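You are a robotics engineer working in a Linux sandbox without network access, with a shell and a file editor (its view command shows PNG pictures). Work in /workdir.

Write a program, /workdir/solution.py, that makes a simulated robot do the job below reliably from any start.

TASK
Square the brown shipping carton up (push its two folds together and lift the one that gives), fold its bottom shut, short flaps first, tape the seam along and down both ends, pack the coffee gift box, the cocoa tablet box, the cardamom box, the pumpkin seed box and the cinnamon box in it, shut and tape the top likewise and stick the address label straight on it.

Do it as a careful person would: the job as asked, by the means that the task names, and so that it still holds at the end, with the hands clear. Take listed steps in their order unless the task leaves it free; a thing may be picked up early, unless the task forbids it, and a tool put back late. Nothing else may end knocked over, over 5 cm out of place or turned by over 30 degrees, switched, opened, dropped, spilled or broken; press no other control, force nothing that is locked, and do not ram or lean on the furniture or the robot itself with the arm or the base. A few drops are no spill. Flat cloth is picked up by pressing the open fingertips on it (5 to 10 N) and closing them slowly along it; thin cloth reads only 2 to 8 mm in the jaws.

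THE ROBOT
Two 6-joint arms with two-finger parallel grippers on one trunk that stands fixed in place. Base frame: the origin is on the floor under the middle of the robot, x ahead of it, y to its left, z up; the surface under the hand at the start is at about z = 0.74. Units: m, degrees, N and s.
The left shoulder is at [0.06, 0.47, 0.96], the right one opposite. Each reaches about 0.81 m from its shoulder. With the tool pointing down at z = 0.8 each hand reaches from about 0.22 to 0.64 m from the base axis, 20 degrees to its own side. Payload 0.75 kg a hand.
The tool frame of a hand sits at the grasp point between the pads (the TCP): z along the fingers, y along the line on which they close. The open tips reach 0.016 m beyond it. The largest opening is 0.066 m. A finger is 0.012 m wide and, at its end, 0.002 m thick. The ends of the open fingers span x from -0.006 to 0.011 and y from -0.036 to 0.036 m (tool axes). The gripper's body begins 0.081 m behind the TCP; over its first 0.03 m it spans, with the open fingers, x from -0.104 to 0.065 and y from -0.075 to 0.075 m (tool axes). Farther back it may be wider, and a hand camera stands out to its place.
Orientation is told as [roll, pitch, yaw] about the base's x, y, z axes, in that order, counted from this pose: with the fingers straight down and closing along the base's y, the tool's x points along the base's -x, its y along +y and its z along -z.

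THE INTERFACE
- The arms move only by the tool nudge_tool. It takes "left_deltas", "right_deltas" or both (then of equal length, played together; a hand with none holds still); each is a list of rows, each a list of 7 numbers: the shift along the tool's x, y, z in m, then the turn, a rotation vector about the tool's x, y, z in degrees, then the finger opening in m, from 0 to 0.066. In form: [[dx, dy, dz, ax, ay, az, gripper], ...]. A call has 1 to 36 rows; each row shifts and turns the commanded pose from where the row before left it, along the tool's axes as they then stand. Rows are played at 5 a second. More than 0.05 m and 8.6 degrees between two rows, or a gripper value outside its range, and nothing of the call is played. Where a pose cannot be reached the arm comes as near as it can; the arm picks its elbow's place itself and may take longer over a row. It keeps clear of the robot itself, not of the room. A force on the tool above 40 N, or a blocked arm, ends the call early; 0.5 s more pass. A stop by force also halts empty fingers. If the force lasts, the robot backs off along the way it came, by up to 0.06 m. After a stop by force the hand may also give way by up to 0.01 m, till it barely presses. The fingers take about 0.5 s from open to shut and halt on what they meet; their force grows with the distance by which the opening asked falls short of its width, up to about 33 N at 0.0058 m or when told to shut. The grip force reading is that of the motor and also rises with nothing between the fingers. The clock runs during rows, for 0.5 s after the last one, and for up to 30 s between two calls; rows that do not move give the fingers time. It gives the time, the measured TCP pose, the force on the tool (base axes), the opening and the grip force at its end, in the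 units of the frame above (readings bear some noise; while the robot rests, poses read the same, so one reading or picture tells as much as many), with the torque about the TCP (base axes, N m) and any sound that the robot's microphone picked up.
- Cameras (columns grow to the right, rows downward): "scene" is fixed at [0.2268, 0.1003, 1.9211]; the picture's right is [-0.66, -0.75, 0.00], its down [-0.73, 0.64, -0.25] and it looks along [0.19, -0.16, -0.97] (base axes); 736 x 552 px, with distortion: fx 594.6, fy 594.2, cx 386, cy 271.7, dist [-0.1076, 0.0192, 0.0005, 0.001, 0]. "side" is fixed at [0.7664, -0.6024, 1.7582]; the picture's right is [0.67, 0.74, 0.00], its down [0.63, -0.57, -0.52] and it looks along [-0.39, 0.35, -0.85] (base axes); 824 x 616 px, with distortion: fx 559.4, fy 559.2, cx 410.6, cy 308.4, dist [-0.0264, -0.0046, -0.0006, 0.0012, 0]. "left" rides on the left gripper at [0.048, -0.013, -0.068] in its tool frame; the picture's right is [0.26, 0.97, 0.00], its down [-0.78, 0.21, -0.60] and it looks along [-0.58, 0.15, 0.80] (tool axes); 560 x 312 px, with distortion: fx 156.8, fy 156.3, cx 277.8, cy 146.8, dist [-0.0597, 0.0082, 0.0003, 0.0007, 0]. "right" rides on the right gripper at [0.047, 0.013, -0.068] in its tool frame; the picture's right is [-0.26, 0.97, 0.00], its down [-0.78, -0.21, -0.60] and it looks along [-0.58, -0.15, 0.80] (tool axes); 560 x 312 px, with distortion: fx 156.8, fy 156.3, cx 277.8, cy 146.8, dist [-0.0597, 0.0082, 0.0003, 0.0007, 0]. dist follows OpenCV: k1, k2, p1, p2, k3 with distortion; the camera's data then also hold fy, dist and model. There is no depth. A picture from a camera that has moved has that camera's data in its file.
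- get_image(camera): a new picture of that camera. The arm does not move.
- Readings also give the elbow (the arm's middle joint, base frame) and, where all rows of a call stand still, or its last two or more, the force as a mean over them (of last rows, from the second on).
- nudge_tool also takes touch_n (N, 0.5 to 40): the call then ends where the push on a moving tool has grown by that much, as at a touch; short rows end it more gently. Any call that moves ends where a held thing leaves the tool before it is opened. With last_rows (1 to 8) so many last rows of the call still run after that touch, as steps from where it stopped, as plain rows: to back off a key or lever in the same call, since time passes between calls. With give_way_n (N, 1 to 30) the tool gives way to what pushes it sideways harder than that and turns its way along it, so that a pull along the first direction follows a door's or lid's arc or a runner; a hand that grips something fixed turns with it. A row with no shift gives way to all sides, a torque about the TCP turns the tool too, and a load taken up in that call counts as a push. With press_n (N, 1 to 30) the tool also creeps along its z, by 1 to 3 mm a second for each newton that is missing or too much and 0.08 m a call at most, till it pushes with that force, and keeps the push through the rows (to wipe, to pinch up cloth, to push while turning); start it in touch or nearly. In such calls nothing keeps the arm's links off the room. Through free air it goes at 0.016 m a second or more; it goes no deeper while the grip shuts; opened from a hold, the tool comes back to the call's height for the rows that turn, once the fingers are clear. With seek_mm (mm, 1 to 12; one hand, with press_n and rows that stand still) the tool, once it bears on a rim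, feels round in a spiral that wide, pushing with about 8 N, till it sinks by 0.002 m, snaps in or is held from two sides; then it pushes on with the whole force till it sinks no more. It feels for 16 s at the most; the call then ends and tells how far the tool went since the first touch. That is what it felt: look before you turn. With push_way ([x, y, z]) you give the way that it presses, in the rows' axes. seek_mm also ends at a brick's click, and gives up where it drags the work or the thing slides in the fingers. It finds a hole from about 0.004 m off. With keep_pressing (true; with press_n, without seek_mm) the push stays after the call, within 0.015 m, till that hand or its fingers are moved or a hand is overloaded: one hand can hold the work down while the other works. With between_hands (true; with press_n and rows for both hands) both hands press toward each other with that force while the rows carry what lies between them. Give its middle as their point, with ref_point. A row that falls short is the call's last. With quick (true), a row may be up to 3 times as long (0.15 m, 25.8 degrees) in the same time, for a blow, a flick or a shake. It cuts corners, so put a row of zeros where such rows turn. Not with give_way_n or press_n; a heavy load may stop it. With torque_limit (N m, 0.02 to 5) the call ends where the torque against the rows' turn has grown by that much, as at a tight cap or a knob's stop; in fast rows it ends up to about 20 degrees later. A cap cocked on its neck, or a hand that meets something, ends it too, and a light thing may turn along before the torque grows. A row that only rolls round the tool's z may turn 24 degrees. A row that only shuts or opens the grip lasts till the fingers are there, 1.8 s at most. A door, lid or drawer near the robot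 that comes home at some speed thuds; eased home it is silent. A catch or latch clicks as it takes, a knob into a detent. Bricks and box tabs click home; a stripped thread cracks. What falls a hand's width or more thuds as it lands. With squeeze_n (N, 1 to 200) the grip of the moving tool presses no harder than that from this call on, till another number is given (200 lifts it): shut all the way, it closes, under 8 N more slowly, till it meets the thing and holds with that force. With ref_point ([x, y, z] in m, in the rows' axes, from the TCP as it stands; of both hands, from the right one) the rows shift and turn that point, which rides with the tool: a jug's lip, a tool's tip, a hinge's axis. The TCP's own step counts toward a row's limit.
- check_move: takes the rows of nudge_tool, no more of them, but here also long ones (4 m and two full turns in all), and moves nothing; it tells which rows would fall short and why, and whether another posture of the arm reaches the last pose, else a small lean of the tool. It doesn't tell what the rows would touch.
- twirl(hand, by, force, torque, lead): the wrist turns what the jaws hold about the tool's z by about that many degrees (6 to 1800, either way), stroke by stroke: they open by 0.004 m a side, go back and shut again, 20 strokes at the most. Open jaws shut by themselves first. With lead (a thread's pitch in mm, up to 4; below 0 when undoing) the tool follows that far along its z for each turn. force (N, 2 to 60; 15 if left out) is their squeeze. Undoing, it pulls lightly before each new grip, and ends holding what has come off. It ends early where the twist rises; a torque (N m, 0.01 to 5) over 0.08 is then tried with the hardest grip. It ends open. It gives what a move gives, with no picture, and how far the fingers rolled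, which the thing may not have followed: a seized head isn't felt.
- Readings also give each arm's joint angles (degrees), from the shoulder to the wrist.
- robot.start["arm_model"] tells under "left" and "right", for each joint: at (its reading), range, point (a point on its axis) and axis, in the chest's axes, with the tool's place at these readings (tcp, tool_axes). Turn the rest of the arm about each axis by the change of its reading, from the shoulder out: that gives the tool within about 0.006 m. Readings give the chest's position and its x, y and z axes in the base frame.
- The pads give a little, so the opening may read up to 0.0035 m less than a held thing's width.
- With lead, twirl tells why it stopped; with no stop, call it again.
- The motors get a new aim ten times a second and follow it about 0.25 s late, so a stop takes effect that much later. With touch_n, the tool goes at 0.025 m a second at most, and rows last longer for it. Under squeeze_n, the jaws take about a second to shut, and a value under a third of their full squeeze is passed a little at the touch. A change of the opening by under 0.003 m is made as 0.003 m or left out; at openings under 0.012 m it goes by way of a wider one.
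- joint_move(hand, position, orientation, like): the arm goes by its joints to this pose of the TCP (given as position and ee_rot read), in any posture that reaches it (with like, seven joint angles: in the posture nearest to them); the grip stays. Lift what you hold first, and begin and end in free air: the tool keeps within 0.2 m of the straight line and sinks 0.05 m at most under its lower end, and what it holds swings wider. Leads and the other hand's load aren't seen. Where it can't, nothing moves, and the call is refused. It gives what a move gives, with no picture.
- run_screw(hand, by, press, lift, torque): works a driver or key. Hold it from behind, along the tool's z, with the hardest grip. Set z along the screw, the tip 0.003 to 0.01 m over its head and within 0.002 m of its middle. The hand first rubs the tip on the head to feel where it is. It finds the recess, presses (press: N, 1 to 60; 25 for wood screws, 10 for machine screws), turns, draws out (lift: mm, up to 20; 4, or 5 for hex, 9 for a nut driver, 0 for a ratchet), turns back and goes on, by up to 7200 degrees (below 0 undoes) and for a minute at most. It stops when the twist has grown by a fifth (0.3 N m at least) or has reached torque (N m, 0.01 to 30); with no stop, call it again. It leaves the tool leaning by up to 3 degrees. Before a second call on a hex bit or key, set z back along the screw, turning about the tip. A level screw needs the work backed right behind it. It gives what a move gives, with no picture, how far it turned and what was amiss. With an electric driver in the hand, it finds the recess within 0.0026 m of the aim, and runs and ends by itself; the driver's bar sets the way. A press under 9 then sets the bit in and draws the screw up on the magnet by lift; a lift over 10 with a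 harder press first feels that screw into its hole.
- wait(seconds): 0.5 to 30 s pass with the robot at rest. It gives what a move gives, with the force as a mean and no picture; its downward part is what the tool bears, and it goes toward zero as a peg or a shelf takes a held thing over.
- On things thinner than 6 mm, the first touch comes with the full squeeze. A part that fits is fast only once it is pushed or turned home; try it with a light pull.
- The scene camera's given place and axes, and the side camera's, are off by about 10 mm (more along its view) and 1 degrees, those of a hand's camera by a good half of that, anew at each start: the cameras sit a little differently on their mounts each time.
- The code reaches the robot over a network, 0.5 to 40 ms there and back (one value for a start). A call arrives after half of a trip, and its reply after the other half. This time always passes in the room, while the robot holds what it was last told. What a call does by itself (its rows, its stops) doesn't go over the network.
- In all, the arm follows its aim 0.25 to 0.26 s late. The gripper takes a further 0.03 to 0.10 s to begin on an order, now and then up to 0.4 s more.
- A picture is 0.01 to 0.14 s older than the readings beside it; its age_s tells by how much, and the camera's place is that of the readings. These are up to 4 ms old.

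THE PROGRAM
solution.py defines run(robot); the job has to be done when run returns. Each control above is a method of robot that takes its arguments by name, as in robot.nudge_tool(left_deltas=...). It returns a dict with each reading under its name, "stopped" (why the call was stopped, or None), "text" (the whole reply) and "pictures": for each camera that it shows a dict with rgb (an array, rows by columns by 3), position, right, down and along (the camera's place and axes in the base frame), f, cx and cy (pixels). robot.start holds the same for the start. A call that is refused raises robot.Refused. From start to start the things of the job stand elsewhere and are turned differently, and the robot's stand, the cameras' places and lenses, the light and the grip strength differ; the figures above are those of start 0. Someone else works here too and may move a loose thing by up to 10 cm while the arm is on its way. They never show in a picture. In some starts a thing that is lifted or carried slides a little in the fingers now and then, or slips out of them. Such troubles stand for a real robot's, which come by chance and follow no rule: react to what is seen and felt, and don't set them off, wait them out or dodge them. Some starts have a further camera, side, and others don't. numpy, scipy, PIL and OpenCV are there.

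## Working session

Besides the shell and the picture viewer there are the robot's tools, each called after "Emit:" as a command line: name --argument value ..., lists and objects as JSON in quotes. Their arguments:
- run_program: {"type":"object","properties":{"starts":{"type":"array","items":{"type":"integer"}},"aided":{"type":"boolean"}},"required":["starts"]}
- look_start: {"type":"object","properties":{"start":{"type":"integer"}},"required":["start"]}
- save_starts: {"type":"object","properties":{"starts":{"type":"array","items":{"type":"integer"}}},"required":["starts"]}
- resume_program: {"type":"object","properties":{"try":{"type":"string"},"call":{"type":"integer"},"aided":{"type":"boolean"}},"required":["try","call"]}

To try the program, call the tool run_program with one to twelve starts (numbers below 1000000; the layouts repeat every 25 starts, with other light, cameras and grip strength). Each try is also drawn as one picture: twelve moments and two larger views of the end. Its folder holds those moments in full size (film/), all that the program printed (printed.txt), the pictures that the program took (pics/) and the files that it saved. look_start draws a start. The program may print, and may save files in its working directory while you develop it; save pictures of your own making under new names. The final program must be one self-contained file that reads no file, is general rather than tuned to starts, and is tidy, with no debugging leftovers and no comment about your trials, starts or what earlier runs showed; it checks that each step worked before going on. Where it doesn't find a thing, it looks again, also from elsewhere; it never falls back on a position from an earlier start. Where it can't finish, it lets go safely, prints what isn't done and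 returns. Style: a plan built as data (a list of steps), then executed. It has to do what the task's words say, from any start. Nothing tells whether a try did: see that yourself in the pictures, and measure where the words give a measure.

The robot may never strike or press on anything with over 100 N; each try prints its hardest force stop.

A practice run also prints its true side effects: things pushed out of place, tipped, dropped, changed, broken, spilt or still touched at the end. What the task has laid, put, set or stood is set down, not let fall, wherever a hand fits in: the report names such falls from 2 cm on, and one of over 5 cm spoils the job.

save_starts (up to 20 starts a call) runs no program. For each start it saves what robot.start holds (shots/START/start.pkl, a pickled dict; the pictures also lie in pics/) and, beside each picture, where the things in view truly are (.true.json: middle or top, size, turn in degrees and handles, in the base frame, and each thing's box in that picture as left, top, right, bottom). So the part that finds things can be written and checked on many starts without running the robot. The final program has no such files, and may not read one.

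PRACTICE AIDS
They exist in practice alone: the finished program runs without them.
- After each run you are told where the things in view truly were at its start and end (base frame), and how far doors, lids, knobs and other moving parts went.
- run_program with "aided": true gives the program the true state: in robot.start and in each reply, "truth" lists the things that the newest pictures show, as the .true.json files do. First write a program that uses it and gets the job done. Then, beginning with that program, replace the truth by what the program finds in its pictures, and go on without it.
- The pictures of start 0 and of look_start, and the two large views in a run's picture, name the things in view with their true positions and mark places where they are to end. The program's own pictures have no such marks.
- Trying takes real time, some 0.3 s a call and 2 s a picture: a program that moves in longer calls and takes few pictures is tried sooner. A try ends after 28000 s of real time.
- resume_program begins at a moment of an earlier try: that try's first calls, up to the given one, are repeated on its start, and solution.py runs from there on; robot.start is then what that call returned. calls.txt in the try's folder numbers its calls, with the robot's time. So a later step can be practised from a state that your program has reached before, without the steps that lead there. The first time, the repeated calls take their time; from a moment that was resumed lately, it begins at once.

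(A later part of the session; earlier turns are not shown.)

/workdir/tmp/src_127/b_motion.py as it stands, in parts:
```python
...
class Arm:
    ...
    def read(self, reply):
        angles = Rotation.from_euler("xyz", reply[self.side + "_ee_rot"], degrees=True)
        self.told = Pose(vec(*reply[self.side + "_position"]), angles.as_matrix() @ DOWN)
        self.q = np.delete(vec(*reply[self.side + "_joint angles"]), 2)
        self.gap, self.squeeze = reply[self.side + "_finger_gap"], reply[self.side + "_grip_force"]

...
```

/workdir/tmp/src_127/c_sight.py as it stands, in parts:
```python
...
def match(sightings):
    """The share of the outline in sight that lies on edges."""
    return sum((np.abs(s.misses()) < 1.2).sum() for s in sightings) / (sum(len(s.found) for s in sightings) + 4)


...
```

```bash
cd /workdir; cat src/i_pack.py
```

```text
# --------------------------------------------------------------------------- turning over and packing

def on_long_walls(site, grip, roll, squeeze):
    """Fingertips on both long walls, at grip (along, up) from their middle before the carton was rolled by that angle.

    The right ones press midway between the left ones, so that both of these bear and the carton cannot swing."""
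    turn, pitch = rotation(-roll * site.across), roll / 10  # the fingertips hold only end on
    return [tips_at(site.at(0, way * (WIDTH / 2 - squeeze), 0) + turn @ (grip[0] * site.along + grip[1] * Z),
                    turn @ aim(-way * site.across * cos(pitch) + site.along * sin(pitch), x=site.along), gap)
            for way, gap in ((1, 0.064), (-1, 0.014))]


def roll_carton(job, site, grip):
    """Press the carton between both hands, and roll it a quarter turn to stand at that site."""
    rig, start, end = job.rig, job.site, job.room_for(site, *on_long_walls(site, grip, 90, -0.015))
    if start.level in (end.level, ON_BOTTOM):
        return

    def held(roll, lift, squeeze=0.004):
        share, level = roll / 90, (start if roll < 45 else end).level
        site = Site(start.centre + share * (end.centre - start.centre), start.yaw + share * wrap(end.yaw - start.yaw),
                    level + lift * (0.97 - level))
        return on_long_walls(site, grip, roll, squeeze)

    rig.swing(*map(Arm.start_of, rig.arms.values(), zip(held(0, 1, -0.03), held(0, 0), held(45, 1), held(90, 1), held(90, 0))))
    rig.move(*held(0, 0, -0.02))
    rig.settle()
    rig.move(*held(0, 0), step=0.004, rest=2)
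    forces('squeezed'); angles()
    rig.follow([held(roll, lift) for roll, lift in ((0, 0.3), (8, 0.7), (20, 1), (35, 1))], step=0.012, turn=5)
    forces('rolled'); angles()
    rig.follow([held(roll, lift) for roll, lift in ((50, 1), (70, 1), (82, 0.7), (90, 0.25))], step=0.012, turn=5)
    forces('rolled'); angles()
    rig.move(*held(90, 0), step=0.005)
    forces('down'); angles()
    rig.move(*held(90, 0, -0.025), step=0.008)
    rig.move(*held(90, 1, -0.04))
    job.inspect(*(Carton(site, UP if site.level == ON_BOTTOM else SHUT) for site in (end, start)))
    require(job.site.level == end.level, "the carton has not rolled over")


Slot = namedtuple("Slot", "along across height roll pitches")  # the hand leans so as to fit between the flaps
FLOOR = TABLE + 2 * SHEET


def holding_box(size, slot, pitch, centre, axes):
    """The tool's pose on a box with this centre and these axes; a negative pitch leans as a positive, the hand turned round."""
    fingers = aim(-Z * cos(pitch) - X * sin(abs(pitch)), x=X if pitch >= 0 else -X)
    return Pose(centre + axes @ vec(-0.15 * slot.along, 0, size[2] / 2 - 0.007), axes @ fingers, min(size[1] + 0.016, OPEN))


def on_box(job, arm, name, slot, box):
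    """The pose in which to take the lying box, from whichever end suits the arm and the things around."""
    size = 2 * np.linalg.norm(box.blocks[0, 1:], axis=1)

    def merit(pose):
        q = np.array([arm.joints_for(arm.eased(backed(pose, height))) for height in (0, 0.07)])
        freedom = min((q - JOINT_MIN).min(), (JOINT_MAX - q).min(), q[:, 4].min(), 25) - abs(q[0, 5]) / 30
        room = clearance(hand_at(pose), job.all_but(name))[0]
        return freedom + 2000 * min(room, 0.015) - 1000 * arm.strain(pose)

    return max((holding_box(size, slot, pitch, box.blocks[0, 0], rot_z(box.yaw + turn))
                for pitch in slot.pitches for turn in (0, 180)), key=merit)


def drag_clear(job, arm, name, grasp):
    """Press on a box and slide it to the nearest place where the fingers fit beside it."""
    box, others, move = job.loose[name], job.all_but(name), partial(job.rig.move_one, arm)
    shifts = grid(np.arange(-0.08, 0.085, 0.01), np.arange(-0.08, 0.085, 0.01), [0])
    shifts = shifts[box.centre[0] + shifts[:, 0] > job.near_edge + 0.06]
    room = np.minimum(clearance(hand_at(grasp), others, shifts), 0.015)
    room += sum(np.minimum(clearance(box.blocks, others, share * shifts), 0.005) for share in (0.3, 0.6, 1))
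    strain = vec(*(arm.strain(shifted(grasp, shift)) for shift in shifts))
    shift = shifts[np.argmax(10 * room - np.linalg.norm(shifts, axis=1) - 3 * strain)]
    top = tips_at(box.blocks[0, 0] + box.blocks[0, 3], grasp.R, 0.02)
    move([top._replace(p=arm.goal.p), backed(top, 0.015)], step=0.012)
    move([shifted(top, -0.012 * Z), shifted(top, 1.15 * shift - 0.012 * Z), shifted(top, shift + 0.02 * Z)], step=0.005)
    move(backed(shifted(top, shift), 0.11))
    log('dragged', mm(shift))


def pack_box(job, name, slot):
    """Take a box from the table and set it down in its slot in the carton."""
    rig, box = job.rig, job.loose[name]
    arm, size = rig.left if box.centre[1] > 0 else rig.right, BOXES[name].size
    move, site, outward = partial(rig.move_one, arm), job.site, np.sign(slot.across) * job.site.across
    for _ in range(3):
        grasp = job.hover_over(name, arm, partial(on_box, job, arm, name, slot), 0.078)
        log('room', mm(clearance(hand_at(grasp), job.all_but(name))))
        if clearance(hand_at(grasp), job.all_but(name))[0] > -0.003:
            break
        drag_clear(job, arm, name, grasp)
    move(backed(grasp, 0.035), step=0.012)
    rig.settle(arm.side)
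    move(grasp, step=0.008)
    rig.grip(**{arm.side: 0})
    job.taken = Taken(arm, name, grasp)
    move(shifted(grasp, 0.05 * Z, 0), step=0.012)
    boxlog(name, arm, 'lifted')
    require(abs(arm.gap - size[1]) < 0.006, f"the {name} is not between the fingers")

    centre = flat(site.at(slot.along, slot.across, 0))
    centre[2] = FLOOR + slot.height + (size[1] * sin(slot.roll) + size[2] * cos(slot.roll)) / 2
    pitch = min(slot.pitches, key=lambda pitch: abs(sin(pitch) + grasp.R[2, 0]))
    down = holding_box(size, slot, pitch, centre, rot_z(site.yaw) @ rot_x(-np.sign(slot.across) * slot.roll))._replace(gap=0)
    inward = -np.sign(slot.along) * site.along
    way_in = [Pose(vec(*(down.p + aside * outward + ahead * inward)[:2], max(z, down.p[2] + 0.012)), down.R, 0)
              for aside, ahead, z in ((-0.02, 0.025, 1), (-0.01, 0.02, 0.945), (0.005, 0.015, 0.9), (0.005, 0.012, 0.86),
                                      (-0.008, 0.006, 0.835), (-0.006, 0, 0.815), (0, 0, 0))]
    high = Pose(flat(grasp.p) + Z, grasp.R, 0)
    rig.swing_one(arm, [high, way_in[0]])
    rig.settle(arm.side)
    boxlog(name, arm, 'over')
    require(abs(arm.gap - size[1]) < 0.006, f"the {name} has slipped from the fingers")
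    move(way_in[1:], step=0.01)
    boxlog(name, arm, 'in')
    move(down, step=0.005, rest=2)
    boxlog(name, arm, 'down')
    job.taken = None
    rig.grip(**{arm.side: grasp.gap})
    boxlog(name, arm, 'open')
    move([pose._replace(gap=grasp.gap) for pose in way_in[::-1]], step=0.012)
    boxlog(name, arm, 'out')
    arm.trim[:] = 0
    rig.swing_one(arm, [high, PARKED])
    view = job.glance(UP)
    require(view, "the carton is not where it was")
    require(name not in job.update(view), f"the {name} is not in the carton")
    del job.loose[name]


def fold_top_short_flaps(job, along):
    """Fold both short flaps in, wedge them with the right hand's open fingers, and shut the back flap on them with the left."""
    rig, site = job.rig, job.site
    if job.carton.flaps[:2].min() > 70:
        return

    def upright(point, lean, gap=OPEN):
        return tips_at(point, aim(site.across * sin(lean) - Z * cos(lean), x=-site.across), gap)

    def folded(angle, off=0):
        far = on_flap(site.at(-LENGTH / 2, 0.008, SHORT_HINGE), -site.along, angle, 0.071, off)
        return (on_short_flap(site, 1, angle, np.interp(angle, (30, 90), (0.06, 0.045)), 57, off),
                upright(far + OPEN / 2 * site.along, 6))

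    def wedge(along, across, up, lean=15, gap=OPEN):
        return upright(site.at(along, across, SHORT_HINGE + up), lean, gap)

    def trapping(angle, off=0):
        return on_long_flaps(site, angle, along, off)[0]

    come_down_to(rig, folded(0, 0.02))
    rig.follow([folded(angle) for angle in (0, 15, 30, 45, 60, 75, 90, 105)], step=0.006)
    angles('both'); wedgelog()
    rig.move(folded(124)[0], [wedge(-0.004, 0, -0.025, 10), wedge(0, -0.008, -0.04)], step=0.005)
    rig.move(right=wedge(0.001 - rig.right.lag @ site.along, -0.008, -0.039 - rig.right.lag[2] / 2), step=0.005)
    angles('wedge'); wedgelog()
    rig.move(left=[folded(90)[0], backed(folded(90)[0], 0.04), shifted(backed(folded(90)[0], 0.04), 0.09 * Z)], step=0.012)
    angles('left out'); wedgelog()
    rig.move(left=[shifted(trapping(0, 0.02), 0.06 * Z), trapping(0, 0.02)], step=0.015)
    rig.move(left=[trapping(angle) for angle in (0, 15, 30, 45, 60, 75)], step=0.006)
    angles('trap')
    rig.grip(right=0.02)
    angles('narrow')
    rig.move(right=[backed(rig.right.goal, 0.07), wedge(-0.02, -0.05, 0.13, 10, 0)], step=0.01)
    rig.move(left=[trapping(angle) for angle in (90, TRAPPED)], step=0.006)
    rig.swing(right=PARKED)
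    angles('right out')
    view = job.glance((0, 88, 90, 90))
    require(view and abs(rig.left.tips[2] - site.level - LONG_HINGE) < 0.012 and lid_shows(view, job.site, 1),
            "the back flap does not lie on the short ones")
```

```bash
cd /workdir; ls runs | tail -15; cat runs/127_start4007/log.txt | grep -n -i -E "box|MARK" | head -80
```

```text
126_start13
126_start14
126_start2
127_start4000
127_start4001
127_start4002
127_start4003
127_start4004
127_start4005
127_start4006
127_start4007
127_start4008
127_start4009
127_start4010
127_start4011
1:MARK 0 survey
13:MARK 31 make_room
15:MARK 31 open_carton
23:MARK 46 stand_carton_up
31:MARK 60 square_carton
38:MARK 75 fold_bottom_short_flaps
46:MARK 93 retrieve_gun
48:MARK 93 move_carton
52:MARK 106 fold_long_flaps
59:MARK 118 take_gun
68:MARK 138 tape_far_end
80:MARK 151 tape_seam
89:MARK 161 tape_near_end
100:MARK 171 put_gun_back
104:MARK 183 check_tape
110:MARK 188 retrieve_gun
112:MARK 188 roll_carton
124:MARK 202 roll_carton
136:MARK 216 move_carton
140:MARK 229 pack_box_coff
153:MARK 247 pack_box_coco
166:MARK 266 pack_box_card
184:MARK 294 pack_box_pump
197:MARK 316 pack_box_cinn
210:MARK 335 retrieve_gun
212:MARK 335 move_carton
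216:MARK 348 fold_top_short_flaps
229:MARK 363 fold_long_flaps
236:MARK 375 take_gun
245:MARK 394 tape_far_end
257:MARK 408 tape_seam
266:MARK 418 tape_near_end
279:MARK 429 put_gun_back
283:MARK 441 check_tape
289:MARK 446 take_label
295:MARK 461 stick_label
302:MARK 475 rub_label
312:MARK 489 retrieve_gun
```

```bash
cd /workdir; cat src/z_plan.py; cat src/e_job.py; grep -n "def boxlog" -A14 dev/h.py
```

```text
# --------------------------------------------------------------------------- after a mishap

def withdraw(job, arm):
    """Lift a hand clear of the carton; one that carries nothing is opened and drawn back first."""
    if job.taken and job.taken.arm is arm:
        lowest = roller_of(arm.pose)[2] - 0.04 if job.taken.name == "tape gun" else arm.tips[2]
    else:
        job.rig.grip(**{arm.side: min(arm.gap + 0.025, OPEN)})
        job.rig.move_one(arm, backed(arm.goal, 0.025), step=0.008)
        lowest = arm.tips[2]
    job.rig.move_one(arm, shifted(arm.goal, max(1.02 - lowest, 0) * Z), step=0.012)


def put_back(job):
    """Lay down what a hand still holds where it was taken."""
    if not job.taken:
        return
    arm, name, pose = job.taken
    if name == "tape gun" and holds_gun(arm):
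        put_gun_back(job)
    elif name == "address label" or arm.gap > 0.01:
        job.rig.swing_one(arm, shifted(pose, 0.12 * Z, 0))
        job.rig.move_one(arm, pose._replace(gap=0), step=0.008)
        job.rig.move_one(arm, [pose, backed(pose, 0.06), shifted(backed(pose, 0.06), 0.1 * Z)], step=0.008)
    job.taken = None
    arm.trim[:] = 0


def park(job):
    job.rig.swing(*(None if job.taken and job.taken.arm is arm else PARKED for arm in job.rig.arms.values()))


def let_go(job):
    """Get both hands empty and out of the way, as far as that can be done."""
    rig = job.rig
    moves = [partial(withdraw, job, arm) for arm in rig.arms.values() if norm(arm.goal_q - PARKED.q) > 1]
    for move in moves + [partial(put_back, job), partial(park, job)]:
        try:
            move()
        except (Trouble, rig.robot.Refused) as trouble:
            print("While letting go:", trouble)


def review(job):
    """Find out afresh where the carton is and how its flaps stand."""
    require(not job.taken, "a hand is not empty")
    site = job.site
    if site.level == LYING:
        shapes = [Carton(site._replace(opening=angle), wall_doubt=6) for angle in (2, 12, 24)] + [Carton(FIRST_SITE, wall_doubt=12)]
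    else:
        shapes = [Carton(site, flaps, 8, 8) for flaps in (UP, (10, 10, 40, 40), (10, 10, 90, 90), SHUT)]
    job.inspect(*shapes, far=0.18, turn=44)
    job.rig.swing(PARKED, PARKED)


# --------------------------------------------------------------------------- the plan

ATTEMPTS = 4
PACKING_SITE = Site(vec(0.4, 0, 0), 157, ON_BOTTOM)
SLOTS = {"coffee gift box": Slot(-0.056, -0.038, 0, 22, (23, -17)),
         "cocoa tablet box": Slot(0.056, -0.038, 0, 22, (0,)),
         "cardamom box": Slot(0.045, 0.036, 0, 20, (6,)),
         "pumpkin seed box": Slot(-0.052, 0.036, 0, 20, (23, -20)),
         "cinnamon box": Slot(-0.052, 0.03, 0.032, 16, (21, -20))}
TAPING = [take_gun, tape_far_end, tape_seam, tape_near_end, put_gun_back, check_tape]

# Each stage begins and ends with empty hands. After a mishap it begins anew, and steps that are done pass by themselves.
PLAN = [("find the things", [survey]),
        ("square the carton up", [make_room, open_carton, stand_carton_up, square_carton]),
        ("fold the bottom's short flaps", [fold_bottom_short_flaps]),
        ("shut and tape the bottom", [retrieve_gun, partial(move_carton, site=WORK_SITE), fold_long_flaps, *TAPING]),
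        ("turn the carton over", [retrieve_gun, partial(roll_carton, site=Site(vec(0.4, -0.025, 0), 162, ON_END), grip=(-0.025, 0.012)),
                                  partial(roll_carton, site=PACKING_SITE, grip=(-0.036, 0.025)),
                                  partial(move_carton, site=PACKING_SITE)]),
        *((f"pack the {name}", [partial(pack_box, name=name, slot=slot)]) for name, slot in SLOTS.items()),
        ("shut and tape the top", [retrieve_gun, partial(move_carton, site=WORK_SITE._replace(level=ON_BOTTOM)),
                                   partial(fold_top_short_flaps, along=0.06), partial(fold_long_flaps, along=0.06), *TAPING]),
        ("stick the label on", [take_label, stick_label]),
        ("rub the label on", [rub_label]),
        ("have the tape gun lie in its place", [retrieve_gun])]


def carry_out(job, steps):
    """Go through the steps of a stage, anew after each mishap; returns whether they have all worked."""
    for attempt in range(ATTEMPTS):
        try:
            if attempt and survey not in steps:
                review(job)
            for step in steps:
                step(job)
            return True
        except Exception as trouble:
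            print("Trouble:", trouble)
            let_go(job)
    return False


def run(robot):
    job = Job(robot)
    for index, (_, steps) in enumerate(PLAN):
        if not carry_out(job, steps):
            print("Not done:", "; ".join(name for name, _ in PLAN[index:]))
            return
    print("The carton is packed, taped and labelled.")


# --------------------------------------------------------------------------- the job and its survey

SURVEY = ((0, 35, 75, 55, 80, 115), (-5, 10, 120, 65, 80, -30), (50, 45, 45, 0, 95, 15),
          (45, 0, 130, 25, 10, -20), (80, 55, 30, -45, 105, -100), (80, 5, 125, -65, 55, -75))
FOUND, SURE = 0.55, 0.78  # shares of a thing's outline or look that match
CROSS = np.array([Z, X + Z, Z - X])  # the middle and both ends of a block's top
Taken = namedtuple("Taken", "arm name pose")


class Job:
    """The robot and what is known of the things."""
    site = property(lambda self: self.carton.site)

    def __init__(self, robot):
        self.rig = Rig(robot)
        self.eyes = Eyes(self.rig)
        self.near_edge = None  # of the table
        self.carton = None
        self.loose = {"tape gun": Shape(lying_gun, ("red", "not red"), (0.45, 0, 0), LOOSE),
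                      "address label": Shape(lying_label, ("white", "not white"), (0.45, 0, 0), LOOSE),
                      **{name: on_table(lying_box, *box.size) for name, box in BOXES.items()}}  # what lies on the table
        self.taken = None  # which arm holds which of these, and in what pose it took it
        self.stroke = None  # of the tape gun
        self.gun_place = None  # the pose in which it was taken, till it lies there again

    def obstacles(self, names):
        """The blocks that those loose things take up; the label stands for its feeder."""
        bulk = {"address label": standing_feeder, "tape gun": partial(lying_gun, blocks=GUN_BULK)}
        return np.vstack([np.zeros((0, 4, 3))] + [bulk.get(name, self.loose[name].build)(*self.loose[name].value) for name in names])

    def all_but(self, name):
        return np.vstack([self.obstacles(self.loose.keys() - {name}), self.carton.blocks, [PLATE]])

    def room_for(self, site, left=None, right=None, margin=0.015):
        """The nearest site to that one where the carton, and hands in those poses, are in reach and clear of the loose things."""
        hands = [(arm, pose) for arm, pose in zip(self.rig.arms.values(), (left, right)) if pose]
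        blocks = np.vstack([Carton(site).blocks] + [hand_at(pose) for _, pose in hands])
        shifts = grid(np.arange(-0.08, 0.035, 0.01), np.arange(-0.08, 0.145, 0.01), [0])
        shifts = shifts[site.centre[0] + shifts[:, 0] > self.near_edge + 0.075]
        strain = vec(*(sum(arm.strain(shifted(pose, shift)) for arm, pose in hands) for shift in shifts))
        room = np.minimum(clearance(blocks, np.vstack([self.obstacles(self.loose), [PLATE]]), shifts), margin)
        return site._replace(centre=site.centre + shifts[np.argmin(np.linalg.norm(shifts * (1.5, 1, 1), axis=1) + 3 * strain - 10 * room)])

    def inspect(self, *shapes, far=0.12, turn=32):
        """Look at the carton from both hands and from above, and keep the shape that suits best; returns the view from above."""
        self.rig.swing(*(Pose(vec(0.29, -0.02 - 0.33 * arm.sign, 1.09), rot_z(68 * arm.sign) @ DOWN, OPEN)
                         for arm in self.rig.arms.values()))
        views = [self.eyes.look(camera) for camera in ("scene", *SIDES)]

        def fitted(shape, searched, reaches):
            search(searched, shape, around(shape, far, 0.01, turn, 4), 0.01, reaches)
            sightings = fit([(view, shape) for view in views], [shape, *(view.guesses[-1] for view in views[1:])], (10, 5, 3))
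            report(self, shape, views, sightings)
            return match(sightings), shape

        fits = [fitted(deepcopy(shape), views[:1], (8, 4, 3)) for shape in shapes]
        if max(merit for merit, _ in fits) < 0.52:
            fits += [fitted(deepcopy(shape), searched, (14,)) for shape in shapes for searched in (views, views[1:])]
        merit, shape = max(fits, key=lambda pair: pair[0])
        require(merit > 0.4, "the carton does not look as it should")
        self.carton = shape
        self.update(views[0])
        return views[0]

    def glance(self, flaps=SHUT):
        """Follow up from above where the standing carton has slid to; returns the view, if the carton shows in it."""
        view, shape = self.eyes.look(), Carton(self.site, flaps, 1, 0)
        sightings = fit([(view, shape)], [shape], (16, 8, 3))
        report(self, shape, [view], sightings)
        if match(sightings) > 0.4:
            self.carton = shape
            return view
        return None

    def match_at(self, view, name, places):
        """Put a loose thing at that one of the places which suits the view best; returns how well it does, and the place."""
        shape = self.loose[name]
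        merit = recognise(view, shape, printed(name), places) if name in BOXES else search([view], shape, places, 0.007)
        return merit, tuple(shape.value)

    def all_over(self, view, name):
        """The places on the table where the view has the colour of a loose thing."""
        spots = partial(spots_of, view, self.carton.blocks, self.near_edge)
        if name in BOXES:
            return turned(spots("not table", TABLE + BOXES[name].size[2]), np.arange(0, 360, 12))
        if name == "tape gun":
            return turned(spots("red", 0.78), np.arange(0, 360, 8))
        return turned(spots("white", 0.815), np.arange(90, 270, 8))

    def find(self, view, name):
        """Look for a loose thing where it was, and then all over the table; returns whether it shows."""
        shape, before = self.loose[name], self.loose[name].value.copy()
        merit, place = self.match_at(view, name, around(shape, 0.012, 0.004, 12, 4))
        confirmed(self, name, view, merit)
        if merit < SURE:
            merit, place = max((merit, place), self.match_at(view, name, self.all_over(view, name)))
        put(shape, place if merit > FOUND else before)
        return merit > FOUND

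    def update(self, view):
        """Follow up the loose things whose places are in sight; returns those found."""
        return [name for name, shape in self.loose.items()
                if view.shows(shape.blocks[0, 0] + CROSS @ shape.blocks[0, 1:]).all() and self.find(view, name)]

    def hover_over(self, name, arm, grasp, height):
        """Bring the hand over a loose thing, wherever it has been put meanwhile; returns the pose in which to take it."""
        shape, move = self.loose[name], partial(self.rig.swing_one, arm)
        for _ in range(4):
            move(PARKED)
            view = self.eyes.look()
            if name not in self.update(view):
                self.find(view, name)
            aimed, centre, yaw = grasp(shape), shape.centre, shape.yaw
            move([backed(aimed, 0.12), backed(aimed, height)])
            self.rig.settle(arm.side)
            view = self.eyes.look(arm.side)
            if self.find(view, name) and norm(shape.centre - centre) < 0.025 and abs(wrap(shape.yaw - yaw)) < 20:
                seen(self, name, view)
                turn = rot_z(shape.yaw - yaw)
                return Pose(shape.centre + turn @ (aimed.p - centre), turn @ aimed.R, aimed.gap)
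            move(backed(aimed, 0.12))
        raise Trouble(f"the {name} is not to be found")


def survey(job):
    """Find the things and, from pictures of them in many postures, the faults of the arms and cameras."""
    rig, eyes = job.rig, job.eyes
    rig.swing(PARKED, PARKED)
    before = eyes.look()
    job.near_edge, job.carton = table_edge(before), Carton(Site(vec(0.45, 0.05, 0), 0, LYING, 2), wall_doubt=0)
    search([before], job.carton, around(job.carton, 0.24, 0.015, 44, 4), 0.012)
    require(match(fit([(before, job.carton)], [job.carton, eyes.scene], (8, 4, 3))) > 0.5, "the flat carton is not to be seen")
    marks = [job.carton] + [shape for name, shape in job.loose.items() if job.find(before, name)]
    views = []
    for side in SIDES:
        for q in SURVEY:
            rig.swing(**{side: Posture(q)})
            views.append(eyes.look(side))
        rig.swing(**{side: PARKED})
    after = eyes.look()
    marks = [shape for shape in marks if match([Sighting(after, shape, 3)]) > 0.8 * match([Sighting(before, shape, 3)])]
    require(job.carton in marks, "the carton has been moved")
    require(calibrate(job, views, after, marks), "the pictures from the hands do not agree with the one from above")
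    job.near_edge = table_edge(after)
    for name in job.loose:
        require(any(job.find(view, name) for view in [after] + views), f"the {name} is not to be seen")


def calibrate(job, views, scene, marks):
    arms, fingers = job.rig.arms.values(), [(view, Fingers()) for view in views]
    fit(fingers, [arm.mount for arm in arms], (22, 12, 5))
    guesses = [job.eyes.scene, *marks, *(guess for arm in arms for guess in (arm.offsets, arm.seat))]
    fit([(view, job.carton) for view in views] + [(scene, shape) for shape in marks], guesses, (36, 20, 10))
    guesses += [arm.mount for arm in arms] + [view.guesses[-1] for view in views]
    sightings = fit([(view, shape) for view in views + [scene] for shape in marks] + fingers, guesses, (6, 3))
    return all(match([s for s in sightings if s.view.arm is arm and s.shape is job.carton]) > 0.5 for arm in arms)
177:def boxlog(name,arm,tag):
178-    if D.dry: return
179-    t=D.truth.get(name); C=ct(); site=D.job.site; M=np.array([site.along,site.across,Z]); o=[]
180-    if t:
181-        c=mine(t['centre']); P=arm.pose
182-        o=['hand',mm((c-P.p)@P.R),'tilt',t.get('tilt')]+(['at',mm(M@(c-site.centre-FLOOR*Z)),'yaw %.0f'%wrap(t['yaw']-90+yaw_of(D.gauge[0][:,0])-site.yaw,180)] if tag!='lifted' else [])
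183-    if C and tag not in('lifted','over'): o+=['slid',mm(M@(C['c']-site.centre))[:2],*['%s=%.0f'%(k,v) for k,v in C['fl'].items() if k[1]=='t' and abs(v)>3]]
184-    log('  ',name[:4],tag,D.n,*o,'lag',mm(M@arm.lag),'gap',arm.gap)
185-lib.boxlog=boxlog
186-def labellog(tag):
187-    if D.dry: return
188-    t=D.truth.get('address label'); f=D.truth.get('label feeder'); a=D.job.rig.left; site=D.job.site; M=np.array([site.along,site.across,Z])
189-    if t: c=mine(t['centre']); log('  label',tag,D.n,'hand',mm((c-a.tips)@a.pose.R),'site',mm(M@(c-site.at(0,0,LONG_HINGE))),'yaw',t['yaw'],'tilt',t['tilt'],'z',t['foot_top_z'],'size',t['size'],'feeder',f and (mm(f['centre'][:2]),f['yaw']),'gap',a.gap,'lag',mm(a.lag),mm(D.job.rig.right.lag))
190-    else: log('  label',tag,'unseen')
191-lib.labellog=labellog
```

```bash
cd /workdir; sed -n 140,210p runs/127_start4007/log.txt | cut -c1-220; echo; grep -n "coff" runs/127_start4008/log.txt | cut -c1-220; echo; for s in 4000 4001 4002 4003 4004 4005 4006 4007 4008 4009 4010 4011; do echo $s; grep -E "^ *[0-9.]* *(coff|cinn) (down|open)" runs/127_start$s/log.txt | cut -c1-200; done
```

```text
MARK 229 pack_box_coff
  confirm 234 coff hand 0.84
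  over 234 coff [408 408] 10 err [1 1] 1.8
room [123]
   coff lifted 239 hand [ 6  0 15] tilt 1 lag [ 3  0 -4] gap 0.0525
   coff over 240 hand [ 4  1 11] tilt 24 at [-29 -16 246] yaw -2 lag [0 1 1] gap 0.0525
   coff in 241 hand [ 6  2 12] tilt 23 at [-55 -36  44] yaw -2 slid [-2 -1] lag [ 0  0 -1] gap 0.0525
   coff down 242 hand [ 6  1 12] tilt 23 at [-57 -36  34] yaw -2 slid [-2 -1] lag [-1 -1  2] gap 0.0525
   coff open 243 hand [ 4  2 26] tilt 0 at [-59 -43  20] yaw -1 slid [-2 -1] lag [-1 -1  0] gap 0.0655
   coff out 244 hand [-31 -55 220] tilt 0 at [-59 -43  20] yaw -1 slid [-2 -1] lag [ 0  0 -9] gap 0.0655
  seen 247 [402 -14] [158  88   0   0   0   0] err [-1  3] yaw -0.5 th -3.6 match 0.88
  confirm 247 coff scene 0.00
done 7s 247  th=92 c [403 -18 792] yaw=-21.8 tilt=0 roll=180 lag [ 2 -1  0] [ 1 -3  3]
MARK 247 pack_box_coco
  confirm 253 coco hand 0.76
  over 253 coco [369 164] 242 err [-1  4] -2.1
room [6]
   coco lifted 258 hand [11 -1 11] tilt 1 lag [ 3  2 -8] gap 0.0514
   coco over 260 hand [12 -1 10] tilt 25 at [ 36 -20 242] yaw 1 lag [ 0 -1 -1] gap 0.0514
   coco in 261 hand [10 -1 11] tilt 21 at [ 57 -41  39] yaw 2 slid [-2 -3] lag [-2  0  0] gap 0.0514
   coco down 262 hand [10 -1 10] tilt 22 at [ 57 -42  27] yaw 1 slid [-2 -3] lag [-2 -1  0] gap 0.0514
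   coco open 263 hand [10 -2 21] tilt 0 at [ 57 -47  18] yaw 3 slid [-2 -3] lag [-2 -2  0] gap 0.0655
   coco out 264 hand [ 47  68 217] tilt 0 at [ 57 -47  18] yaw 3 slid [-2 -2] lag [-2 -2 -7] gap 0.0655
  seen 266 [402 -14] [158  88   0   0   0   0] err [-1  3] yaw -0.5 th -3.6 match 0.85
  confirm 266 coco scene 0.03
done 7s 266  th=92 c [403 -18 792] yaw=-21.8 tilt=0 roll=180 lag [ 2 -1  2] [ 0 -3  4]
MARK 266 pack_box_card
  confirm 272 card hand 0.77
  over 272 card [525 167] 265 err [-1  0] -0.0
room [-16]
dragged [-40  20   0]
  confirm 277 card scene 0.21
  confirm 280 card hand 0.81
  over 280 card [484 187] 265 err [-1 -1] 0.4
room [15]
   card lifted 286 hand [10  0 10] tilt 1 lag [ 2  0 -7] gap 0.0444
   card over 288 hand [11  0  8] tilt 19 at [ 25  17 241] yaw -3 lag [ 0 -1  0] gap 0.0444
   card in 289 hand [10  0  9] tilt 19 at [46 35 34] yaw -0 slid [-2 -2] lag [-1  0  2] gap 0.0444
   card down 290 hand [10  0 10] tilt 19 at [45 36 22] yaw -0 slid [-2 -2] lag [-1  0  3] gap 0.0444
   card open 291 hand [12 -1 16] tilt 0 at [45 39 15] yaw -1 slid [-2 -2] lag [-2  2  3] gap 0.0618
   card out 292 hand [118 -22 204] tilt 0 at [45 39 15] yaw -1 slid [-2 -2] lag [-2 -1 -4] gap 0.0622
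  seen 294 [402 -14] [158  88   0   0   0   0] err [-1  3] yaw -0.3 th -3.8 match 0.85
  confirm 294 card scene 0.20
done 10s 294  th=92 c [403 -18 792] yaw=-21.8 tilt=0 roll=180 lag [1 0 1] [ 0 -3  5]
MARK 294 pack_box_pump
  confirm 300 pump hand 0.77
  over 300 pump [ 391 -600] 101 err [-1 -2] 2.9
room [53]
   pump lifted 305 hand [ 5  2 10] tilt 1 lag [ 3  1 -6] gap 0.0474
   pump over 309 hand [ 2 -1 15] tilt 20 at [-27  20 239] yaw -3 lag [-1  0 -2] gap 0.0474
   pump in 310 hand [ 5  0 15] tilt 21 at [-56  39  35] yaw -3 slid [-3 -2] lag [-2 -1  3] gap 0.0474
   pump down 311 hand [ 4  0 15] tilt 21 at [-56  39  24] yaw -3 slid [-3 -2] lag [-1  1  4] gap 0.0474
   pump open 312 hand [ 2  0 24] tilt 0 at [-56  44  16] yaw -2 slid [-3 -2] lag [-1  1  5] gap 0.0644
   pump out 313 hand [-42  49 225] tilt 0 at [-56  44  16] yaw -2 slid [-2 -2] lag [ 0  0 -8] gap 0.0644
  seen 316 [402 -14] [158  88   0   0   0   0] err [-1  3] yaw -0.1 th -3.3 match 0.85
  confirm 316 pump scene 0.01
done 5s 316 STALE th=92 c [403 -17 792] yaw=-22.0 tilt=0 roll=180 bb=90 lag [-2 -2 -1] [1 1 1]
MARK 316 pack_box_cinn
  confirm 321 cinn hand 0.86
  over 321 cinn [ 544 -603] 257 err [-2  1] 0.1
room [16]
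   cinn lifted 327 hand [ 6 -1 10] tilt 1 lag [ 4  0 -9] gap 0.0385
   cinn over 329 hand [ 3 -1 16] tilt 15 at [-27  14 240] yaw -0 lag [ 0 -1  0] gap 0.0385
   cinn in 330 hand [ 3  0 17] tilt 19 at [-45  50  84] yaw 1 slid [-3 -2] bt=-5 lag [ 9 15 28] gap 0.0385
   cinn down 331 hand [ 4  0 17] tilt 20 at [-46  53  83] yaw 1 slid [-3 -2] bt=-6 lag [ 9 18 39] gap 0.0385
   cinn open 332 hand [-9  6 52] tilt 0 at [-46  61  46] yaw 1 slid [-3 -2] bt=-6 lag [ 9 18 39] gap 0.0562
   cinn out 333 hand [-43   4 200] tilt 0 at [-46  61  46] yaw 1 slid [-3 -2] lag [  2   2 -10] gap 0.0562
  seen 335 [402 -14] [158  88   0   0   0   0] err [-2  3] yaw -0.3 th -3.2 match 0.84
  confirm 335 cinn scene 0.00
done 4s 335 STALE th=92 c [403 -17 792] yaw=-21.9 tilt=0 roll=180 bb=90 lag [-2 -1  0] [0 2 3]
MARK 335 retrieve_gun

4:  confirm 4 coff scene 0.07
9:  gauge [0 0] 0.11 edge 0.316 tape [4 3] 0.6 addr [-1 -1] -0.5 coff [-1 -2] 1.5 card [1 0] -0.4 pump [-2  5] 2.6 cinn [-4  4] -0.1 coco [-1 -1] -2.2
142:MARK 221 pack_box_coff
143:  confirm 226 coff hand 0.74
144:  over 226 coff [609 447] 246 err [ 1 -1] 2.9
146:   coff lifted 230 hand [ 7  0 16] tilt 1 lag [  3  -2 -12] gap 0.0524
147:   coff over 233 hand [ 7  1 13] tilt 22 at [-32 -15 245] yaw -3 lag [0 1 2] gap 0.0524
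148:   coff in 234 hand [ 8  0 14] tilt 23 at [-60 -37  57] yaw -4 slid [-1  1] lag [-3 -2 14] gap 0.0524
149:   coff down 235 hand [ 8  0 13] tilt 23 at [-60 -38  45] yaw -4 slid [-2  1] lag [-3 -3 14] gap 0.0524
150:   coff open 236 hand [ 3 -3 40] tilt 0 at [-65 -46  20] yaw -3 slid [-2  1] lag [-4 -4 14] gap 0.066
151:   coff out 237 hand [-31 -55 235] tilt 0 at [-65 -46  20] yaw -3 slid [-2  1] lag [-1  3  4] gap 0.066
153:  confirm 239 coff scene 0.06

4000
   coff down 227 hand [ 7  1 14] tilt 23 at [-62 -38  45] yaw -1 slid [-2  1] lag [-4 -1 14] gap 0.0524
   coff open 228 hand [ 2 -2 40] tilt 0 at [-65 -46  20] yaw -0 slid [-2  1] lag [-4 -2 14] gap 0.066
   cinn down 322 hand [ 5 -2 17] tilt 17 at [-56  37  54] yaw 0 slid [-2  0] lag [0 1 9] gap 0.0381
   cinn open 323 hand [ 2 -5 24] tilt 0 at [-56  42  46] yaw 0 slid [-2  0] lag [-1  0  8] gap 0.0561
4001
   coff down 241 hand [-7  0 15] tilt 22 at [-59 -33  35] yaw -3 slid [-1  2] lag [-1  1  4] gap 0.0526
   coff open 242 hand [-2 -1 30] tilt 0 at [-61 -40  20] yaw -3 slid [-1  2] lag [-2  1  4] gap 0.0655
   cinn down 321 hand [-9  2 14] tilt 16 at [-58  34  50] yaw 2 slid [-1  2] lag [0 0 2] gap 0.0384
   cinn open 322 hand [-7  3 19] tilt 0 at [-58  37  46] yaw 1 slid [-1  2] lag [0 0 2] gap 0.0563
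4002
   coff down 254 hand [ 2  2 15] tilt 23 at [-54 -40  34] yaw -0 slid [-3 -1] lag [-1 -2  5] gap 0.0525
   coff open 255 hand [-3  6 31] tilt 0 at [-53 -50  20] yaw -0 slid [-3 -2] lag [-1 -2  5] gap 0.066
   cinn down 337 hand [-4  0 13] tilt 14 at [-58  36  63] yaw -2 slid [-3 -5] lag [-3  2 15] gap 0.039
   cinn open 338 hand [ 3 -4 28] tilt 0 at [-56  37  46] yaw -2 slid [-3 -5] lag [-3  2 15] gap 0.0559
4003
   coff down 245 hand [ 3  2 13] tilt 23 at [-54 -39  30] yaw -3 slid [0 2] lag [-2 -2  0] gap 0.0525
   coff open 246 hand [ 0  2 24] tilt 0 at [-55 -44  20] yaw -2 slid [0 2] lag [-2 -2  0] gap 0.0661
   cinn down 335 hand [-8  2 16] tilt 17 at [-60  37  55] yaw 0 slid [1 2] lag [-1  0  8] gap 0.038
   cinn open 336 hand [-5  2 25] tilt 0 at [-61  39  46] yaw 0 slid [1 2] lag [-1  0  8] gap 0.056
4004
   coff down 244 hand [ 6  0 21] tilt 22 at [-60 -39  29] yaw 0 slid [-2 -1] lag [-2 -1  5] gap 0.0525
   coff open 245 hand [ 4  1 27] tilt 0 at [-59 -43  20] yaw -1 slid [-2 -1] lag [-2 -2  2] gap 0.0654
   cinn down 345 hand [ 6 -1  9] tilt 17 at [-55  35  60] yaw 0 slid [-2 -2] lag [-1  2  8] gap 0.0384
   cinn open 346 hand [ 0  1 21] tilt 0 at [-54  37  46] yaw 0 slid [-2 -2] lag [-1  2  8] gap 0.0564
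4005
   coff down 224 hand [ 5  1 16] tilt 22 at [-57 -40  39] yaw -2 slid [-1 -1] lag [-1 -3 11] gap 0.0526
   coff open 225 hand [ 1  0 37] tilt 0 at [-60 -48  20] yaw -1 slid [-1 -1] lag [-2 -4 12] gap 0.0655
   cinn down 294 hand [-7  2 14] tilt 16 at [-58  34  50] yaw -1 slid [-2 -2] lag [-1  0  2] gap 0.0386
   cinn open 295 hand [-6  3 19] tilt 0 at [-58  36  46] yaw -1 slid [-2 -2] lag [ 0 -1  2] gap 0.0566
4006
   coff down 224 hand [ 0  0 19] tilt 22 at [-57 -39  29] yaw -2 slid [-2 -1] lag [-4 -1  4] gap 0.053
   coff open 225 hand [ 4 -2 28] tilt 0 at [-58 -44  20] yaw -3 slid [-2 -1] lag [-4 -1  4] gap 0.066
   cinn down 322 hand [-6  1 13] tilt 16 at [-55  34  57] yaw -1 slid [-2 -3] lag [ 1 -1  9] gap 0.0382
   cinn open 323 hand [-2  0 22] tilt 0 at [-55  36  46] yaw -1 slid [-2 -3] lag [ 1 -1  7] gap 0.0563
4007
   coff down 242 hand [ 6  1 12] tilt 23 at [-57 -36  34] yaw -2 slid [-2 -1] lag [-1 -1  2] gap 0.0525
   coff open 243 hand [ 4  2 26] tilt 0 at [-59 -43  20] yaw -1 slid [-2 -1] lag [-1 -1  0] gap 0.0655
   cinn down 331 hand [ 4  0 17] tilt 20 at [-46  53  83] yaw 1 slid [-3 -2] bt=-6 lag [ 9 18 39] gap 0.0385
   cinn open 332 hand [-9  6 52] tilt 0 at [-46  61  46] yaw 1 slid [-3 -2] bt=-6 lag [ 9 18 39] gap 0.0562
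4008
   coff down 235 hand [ 8  0 13] tilt 23 at [-60 -38  45] yaw -4 slid [-2  1] lag [-3 -3 14] gap 0.0524
   coff open 236 hand [ 3 -3 40] tilt 0 at [-65 -46  20] yaw -3 slid [-2  1] lag [-4 -4 14] gap 0.066
   cinn down 315 hand [-5  0 12] tilt 16 at [-58  34  50] yaw -1 slid [-2 -2] lag [-4  0  2] gap 0.0381
   cinn open 316 hand [-3  0 17] tilt 0 at [-58  36  46] yaw -1 slid [-2 -2] lag [-3  1  2] gap 0.0561
4009
   coff down 252 hand [ 6  0 15] tilt 22 at [-54 -37  31] yaw -3 slid [1 2] lag [ 2 -3  2] gap 0.0524
   coff open 253 hand [ 2 -1 26] tilt 0 at [-55 -42  20] yaw -3 slid [1 2] lag [ 1 -3  2] gap 0.0655
   cinn down 322 hand [-6  1 14] tilt 17 at [-57  37  51] yaw 1 slid [2 2] lag [0 1 3] gap 0.0382
   cinn open 323 hand [-5  3 17] tilt 0 at [-57  39  46] yaw 1 slid [2 2] lag [0 0 1] gap 0.056
4010
   coff down 240 hand [ 6  0 14] tilt 22 at [-57 -36  29] yaw -2 slid [-2  3] lag [-1 -1 -1] gap 0.0528
   coff open 241 hand [ 3 -1 23] tilt 0 at [-58 -40  20] yaw -2 slid [-2  3] lag [-1 -2 -1] gap 0.0658
   cinn down 316 hand [-9  1 17] tilt 17 at [-59  37  51] yaw 1 slid [-2  2] lag [0 2 5] gap 0.0385
   cinn open 317 hand [-8  7 18] tilt 0 at [-59  41  46] yaw 1 slid [-2  2] lag [1 0 0] gap 0.0564
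4011
   coff down 248 hand [ 8 -1 19] tilt 22 at [-62 -38  30] yaw -1 slid [-3  1] lag [-3 -2  4] gap 0.0526
   coff open 249 hand [ 6  1 29] tilt 0 at [-62 -44  20] yaw -2 slid [-3  1] lag [-2 -2  3] gap 0.0659
   cinn down 327 hand [ 8 -2 12] tilt 20 at [-58  39  58] yaw 1 slid [-3 -3] lag [-1  4  8] gap 0.0382
   cinn open 328 hand [ 5 -1 24] tilt 0 at [-59  42  46] yaw -0 slid [-3 -3] lag [-1  4  8] gap 0.0562
```

```bash
cd /workdir; cat > tmp/boxstat.py <<'E'
import glob,re,sys,collections
import numpy as np
R=collections.defaultdict(list)
for f in sorted(glob.glob('runs/1[0-9][0-9]_start*/log.txt')):
    L=open(f).read().split('\n'); run=f.split('/')[1]
    prev={}
    for l in L:
        m=re.match(r'\s+(\w{4}) (lifted|over|in|down|open) (\d+) hand \[(.*?)\] tilt (\S+)(?: at \[(.*?)\])?.*lag \[(.*?)\]',l)
        if not m: continue
        n,tag=m[1],m[2]; v=lambda s:np.array(s.split(),int)
        prev[tag]=(v(m[4]),v(m[6]) if m[6] else None,v(m[7]),l)
        if tag=='open' and 'down' in prev and prev['down'][1] is not None:
            R[n].append((run,np.sign(prev['lifted'][0][0]) if 'lifted' in prev else 0,prev['down'][1],prev['down'][2],prev['down'][1][2]-prev['open'][1][2],prev['down'][3]))
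for n,r in R.items():
    d=np.array([x[4] for x in r]); print(n,len(r),'drop pct',np.percentile(d,[10,50,90,97,100]))
    for x in sorted(r,key=lambda x:-x[4])[:9]: print('   ',x[0],x[4],x[5].strip()[:130])
E
python tmp/boxstat.py; grep -n "def hand_at" -B3 -A16 src/*.py | cut -c1-170; grep -n "^LENGTH\|^WIDTH\|HINGE\b.*=\|^SHEET\|^BOXES" -A1 src/*.py | head -30 | cut -c1-200
```

```text
coff 61 drop pct [ 9.  12.  21.  24.2 25. ]
    127_start4000 25 coff down 227 hand [ 7  1 14] tilt 23 at [-62 -38  45] yaw -1 slid [-2  1] lag [-4 -1 14] gap 0.0524
    127_start4008 25 coff down 235 hand [ 8  0 13] tilt 23 at [-60 -38  45] yaw -4 slid [-2  1] lag [-3 -3 14] gap 0.0524
    117_start7 24 coff down 230 hand [ 6  0 14] tilt 23 at [-59 -37  44] yaw -4 slid [-1  1] lag [-3 -1 14] gap 0.0526
    118_start1005 22 coff down 402 hand [ 4  2 14] tilt 23 at [-57 -39  42] yaw -2 slid [-2  0] lag [-2 -1 12] gap 0.0528
    117_start0 21 coff down 242 hand [ 7  2 15] tilt 23 at [-60 -40  41] yaw -1 slid [-3  2] lag [-2 -1 11] gap 0.0522
    118_start5 21 coff down 228 hand [ 3  2 15] tilt 23 at [-58 -43  41] yaw -1 slid [-1 -1] lag [-4 -5 12] gap 0.0528
    121_start3009 21 coff down 256 hand [ 2  1 14] tilt 23 at [-55 -39  41] yaw -3 slid [-1 -2] lag [-2 -2 11] gap 0.053
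    116_start22 20 coff down 250 hand [ 5  0 14] tilt 23 at [-59 -35  40] yaw -1 slid [-3  3] lag [-4  0 10] gap 0.0524
    127_start4005 19 coff down 224 hand [ 5  1 16] tilt 22 at [-57 -40  39] yaw -2 slid [-1 -1] lag [-1 -3 11] gap 0.0526
coco 61 drop pct [ 9. 11. 18. 21. 22.]
    127_start4002 22 coco down 275 hand [ 7 -2  9] tilt 23 at [ 52 -43  40] yaw 1 slid [-3 -3] lag [-5 -1 11] gap 0.0515
    117_start7 21 coco down 250 hand [10  0 11] tilt 23 at [ 54 -43  39] yaw 2 slid [-2 -1] lag [-5 -2 13] gap 0.0516
    127_start4001 21 coco down 262 hand [ 8 -1 10] tilt 23 at [ 54 -43  39] yaw 2 slid [-1  2] lag [-2 -2 12] gap 0.0515
    114_start16 20 coco down 247 hand [ 7 -1  9] tilt 23 at [ 55 -41  38] yaw -0 slid [-2  0] lag [-1  0 10] gap 0.0514
    117_start0 20 coco down 261 hand [ 6 -1 11] tilt 23 at [ 54 -44  38] yaw 1 slid [-2 -1] lag [-1 -2 12] gap 0.0518
    112_start10 18 coco down 261 hand [ 9 -1 10] tilt 23 at [ 56 -38  36] yaw 0 slid [-2  0] lag [-1  1  9] gap 0.0514
    116_start13 18 coco down 280 hand [7 1 9] tilt 22 at [ 55 -40  36] yaw 0 slid [-3 -2] lag [-1 -1  8] gap 0.0519
    116_start22 18 coco down 270 hand [ 9 -1 11] tilt 23 at [ 55 -44  36] yaw 1 slid [-1  2] lag [-4 -2  9] gap 0.0515
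    114_start19 17 coco down 272 hand [ 9  0 12] tilt 25 at [ 44 -47  57] yaw -1 slid [-12 -10] lag [-13  -6  31] gap 0.0515
card 61 drop pct [ 7.  10.  15.  18.2 30. ]
    114_start19 30 card down 291 hand [9 1 4] tilt 19 at [38 35 45] yaw 1 slid [-4 -3] lag [-7  2 20] gap 0.0439
    117_start0 19 card down 279 hand [10 -1  6] tilt 19 at [46 34 34] yaw 1 slid [-2 -1] lag [ 0  1 11] gap 0.0441
    121_start3015 18 card down 280 hand [9 2 4] tilt 19 at [45 34 33] yaw 1 slid [-1  3] lag [ 0 -1  8] gap 0.044
    127_start4000 17 card down 283 hand [ 9 -1  4] tilt 20 at [42 32 32] yaw 0 slid [-3  1] lag [-3  0  7] gap 0.0442
    112_start10 16 card down 279 hand [7 1 6] tilt 19 at [42 34 31] yaw 1 slid [-2  0] lag [-1 -1  8] gap 0.0441
    120_start2019 15 card down 260 hand [8 2 5] tilt 20 at [43 35 30] yaw 1 slid [-3  1] lag [-1  0  5] gap 0.0442
    121_start3004 15 card down 277 hand [11  1  7] tilt 19 at [46 35 30] yaw 0 slid [-2  0] lag [-1  0  7] gap 0.0441
    121_start3009 15 card down 317 hand [7 0 7] tilt 19 at [44 35 30] yaw 1 slid [ 0 -3] lag [0 0 8] gap 0.0445
    127_start4003 15 card down 294 hand [11  0  6] tilt 20 at [44 37 30] yaw 0 slid [0 2] lag [-2  3  8] gap 0.0441
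pump 61 drop pct [ 8.   8.  13.  16.2 25. ]
    118_start5 25 pump down 286 hand [ 6 -2 12] tilt 22 at [-56  44  41] yaw -1 slid [-2 -1] lag [-1  5 17] gap 0.0472
    117_start1 21 pump down 297 hand [ 6 -2 14] tilt 21 at [-59  42  37] yaw -3 slid [-3 -2] lag [-2  0 15] gap 0.0475
    114_start11 15 pump down 302 hand [ 9  0 13] tilt 20 at [-61  42  31] yaw -1 slid [-1  2] lag [-2  2  8] gap 0.047
    109_start5 14 pump down 296 hand [ 4 -2 17] tilt 21 at [-59  41  30] yaw -1 slid [-2 -3] lag [-4  0 11] gap 0.0472
    114_start18 14 pump down 324 hand [ 5 -1 11] tilt 20 at [-53  39  30] yaw -1 slid [-3  2] lag [1 1 6] gap 0.047
    121_start3014 14 pump down 302 hand [ 3 -2 13] tilt 20 at [-54  41  30] yaw -4 slid [-3 -2] lag [-1  1  8] gap 0.0479
    112_start10 13 pump down 297 hand [ 3 -2 13] tilt 20 at [-54  42  29] yaw 0 slid [-2  0] lag [-1  2  7] gap 0.047
    114_start19 12 pump down 309 hand [ 2 -1 14] tilt 20 at [-53  42  28] yaw 0 slid [-3 -3] lag [0 1 7] gap 0.0472
    117_start0 12 pump down 299 hand [ 4 -2 17] tilt 21 at [-59  44  28] yaw -4 slid [-3 -1] lag [-3  2  9] gap 0.0476
cinn 61 drop pct [ 4.   5.  13.  17.2 37. ]
    127_start4007 37 cinn down 331 hand [ 4  0 17] tilt 20 at [-46  53  83] yaw 1 slid [-3 -2] bt=-6 lag [ 9 18 39] gap 0.0385
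    109_start5 18 cinn down 316 hand [-7  2 12] tilt 17 at [-52  34  64] yaw 1 slid [-2 -3] lag [ 3  1 14] gap 0.0386
    105_start2 17 cinn down 328 hand [-4  1  8] tilt 12 at [-54  33  63] yaw -2 slid [-2 -4] lag [-1  0 11] gap 0.0389
    127_start4002 17 cinn down 337 hand [-4  0 13] tilt 14 at [-58  36  63] yaw -2 slid [-3 -5] lag [-3  2 15] gap 0.039
    111_start6 15 cinn down 305 hand [-7  1 10] tilt 17 at [-57  33  61] yaw 0 slid [ 0 -1] lag [-2 -1 10] gap 0.0381
    127_start4004 14 cinn down 345 hand [ 6 -1  9] tilt 17 at [-55  35  60] yaw 0 slid [-2 -2] lag [-1  2  8] gap 0.0384
    118_start1011 13 cinn down 308 hand [ 7 -2 11] tilt 22 at [-58  36  59] yaw 1 slid [-3  0] lag [-2  2  8] gap 0.0383
    114_start17 12 cinn down 315 hand [ 8  0 12] tilt 16 at [-55  33  58] yaw -1 slid [-2  2] lag [2 0 9] gap 0.038
    118_start1012 12 cinn down 301 hand [ 5  0 10] tilt 17 at [-55  34  58] yaw 1 slid [-3  2] lag [-2  1  8] gap 0.0381
src/b_motion.py-28-                               span((-0.045, -0.03, -0.235), (0.035, 0.03, -0.1))])
src/b_motion.py-29-
src/b_motion.py-30-
src/b_motion.py:31:def hand_at(pose):
src/b_motion.py-32-    return placed(hand_blocks(pose.gap), pose.p, pose.R)
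src/b_motion.py-33-
src/b_motion.py-34-
src/b_motion.py-35-def link_block(start, end, across, half):
src/b_motion.py-36-    return block((start + end) / 2, aim(end - start, y=across), (half, half, norm(end - start) / 2 + half))
src/b_motion.py-37-
src/b_motion.py-38-
src/b_motion.py-39-class Arm:
src/b_motion.py-40-    """One arm: its kinematics, its readings and what it has been told."""
src/b_motion.py-41-
src/b_motion.py-42-    def __init__(self, side):
src/b_motion.py-43-        self.side = side
src/b_motion.py-44-        self.sign = 1 if side == "right" else -1
src/b_motion.py-45-        self.shoulder = vec(0.06, -0.47 * self.sign, 0.96)
src/b_motion.py-46-        self.offsets = Guess([0] * 6, [1.5, 1, 1.5, 2.5, 2.5, 2.5])  # of the joints from their readings
src/b_motion.py-47-        self.seat = Guess([0] * 6, [0.007, 0.007, 0.004, 0.25, 0.25, 0.01])  # shift and tilt of the shoulder
src/d_things.py:5:LENGTH, WIDTH, FLAP, SHEET = 0.24, 0.17, 0.085, 0.0035  # the carton
src/d_things.py:6:LONG_HINGE, SHORT_HINGE = 0.051, 0.047  # from the middle of its walls
src/d_things.py-7-LYING = TABLE + SHEET / 2  # the level of the front wall while the carton lies on it
--
src/d_things.py:16:BOXES = {
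src/d_things.py-17-    "coffee gift box": Box((0.1, 0.054, 0.04),
--
src/h_tape.py:167:    return tips_at(site.at(0.02, 0.066, LONG_HINGE + up), aim(-Z - 0.75 * site.across - 0.7 * site.along, y=site.across), 0)
src/h_tape.py-168-
```

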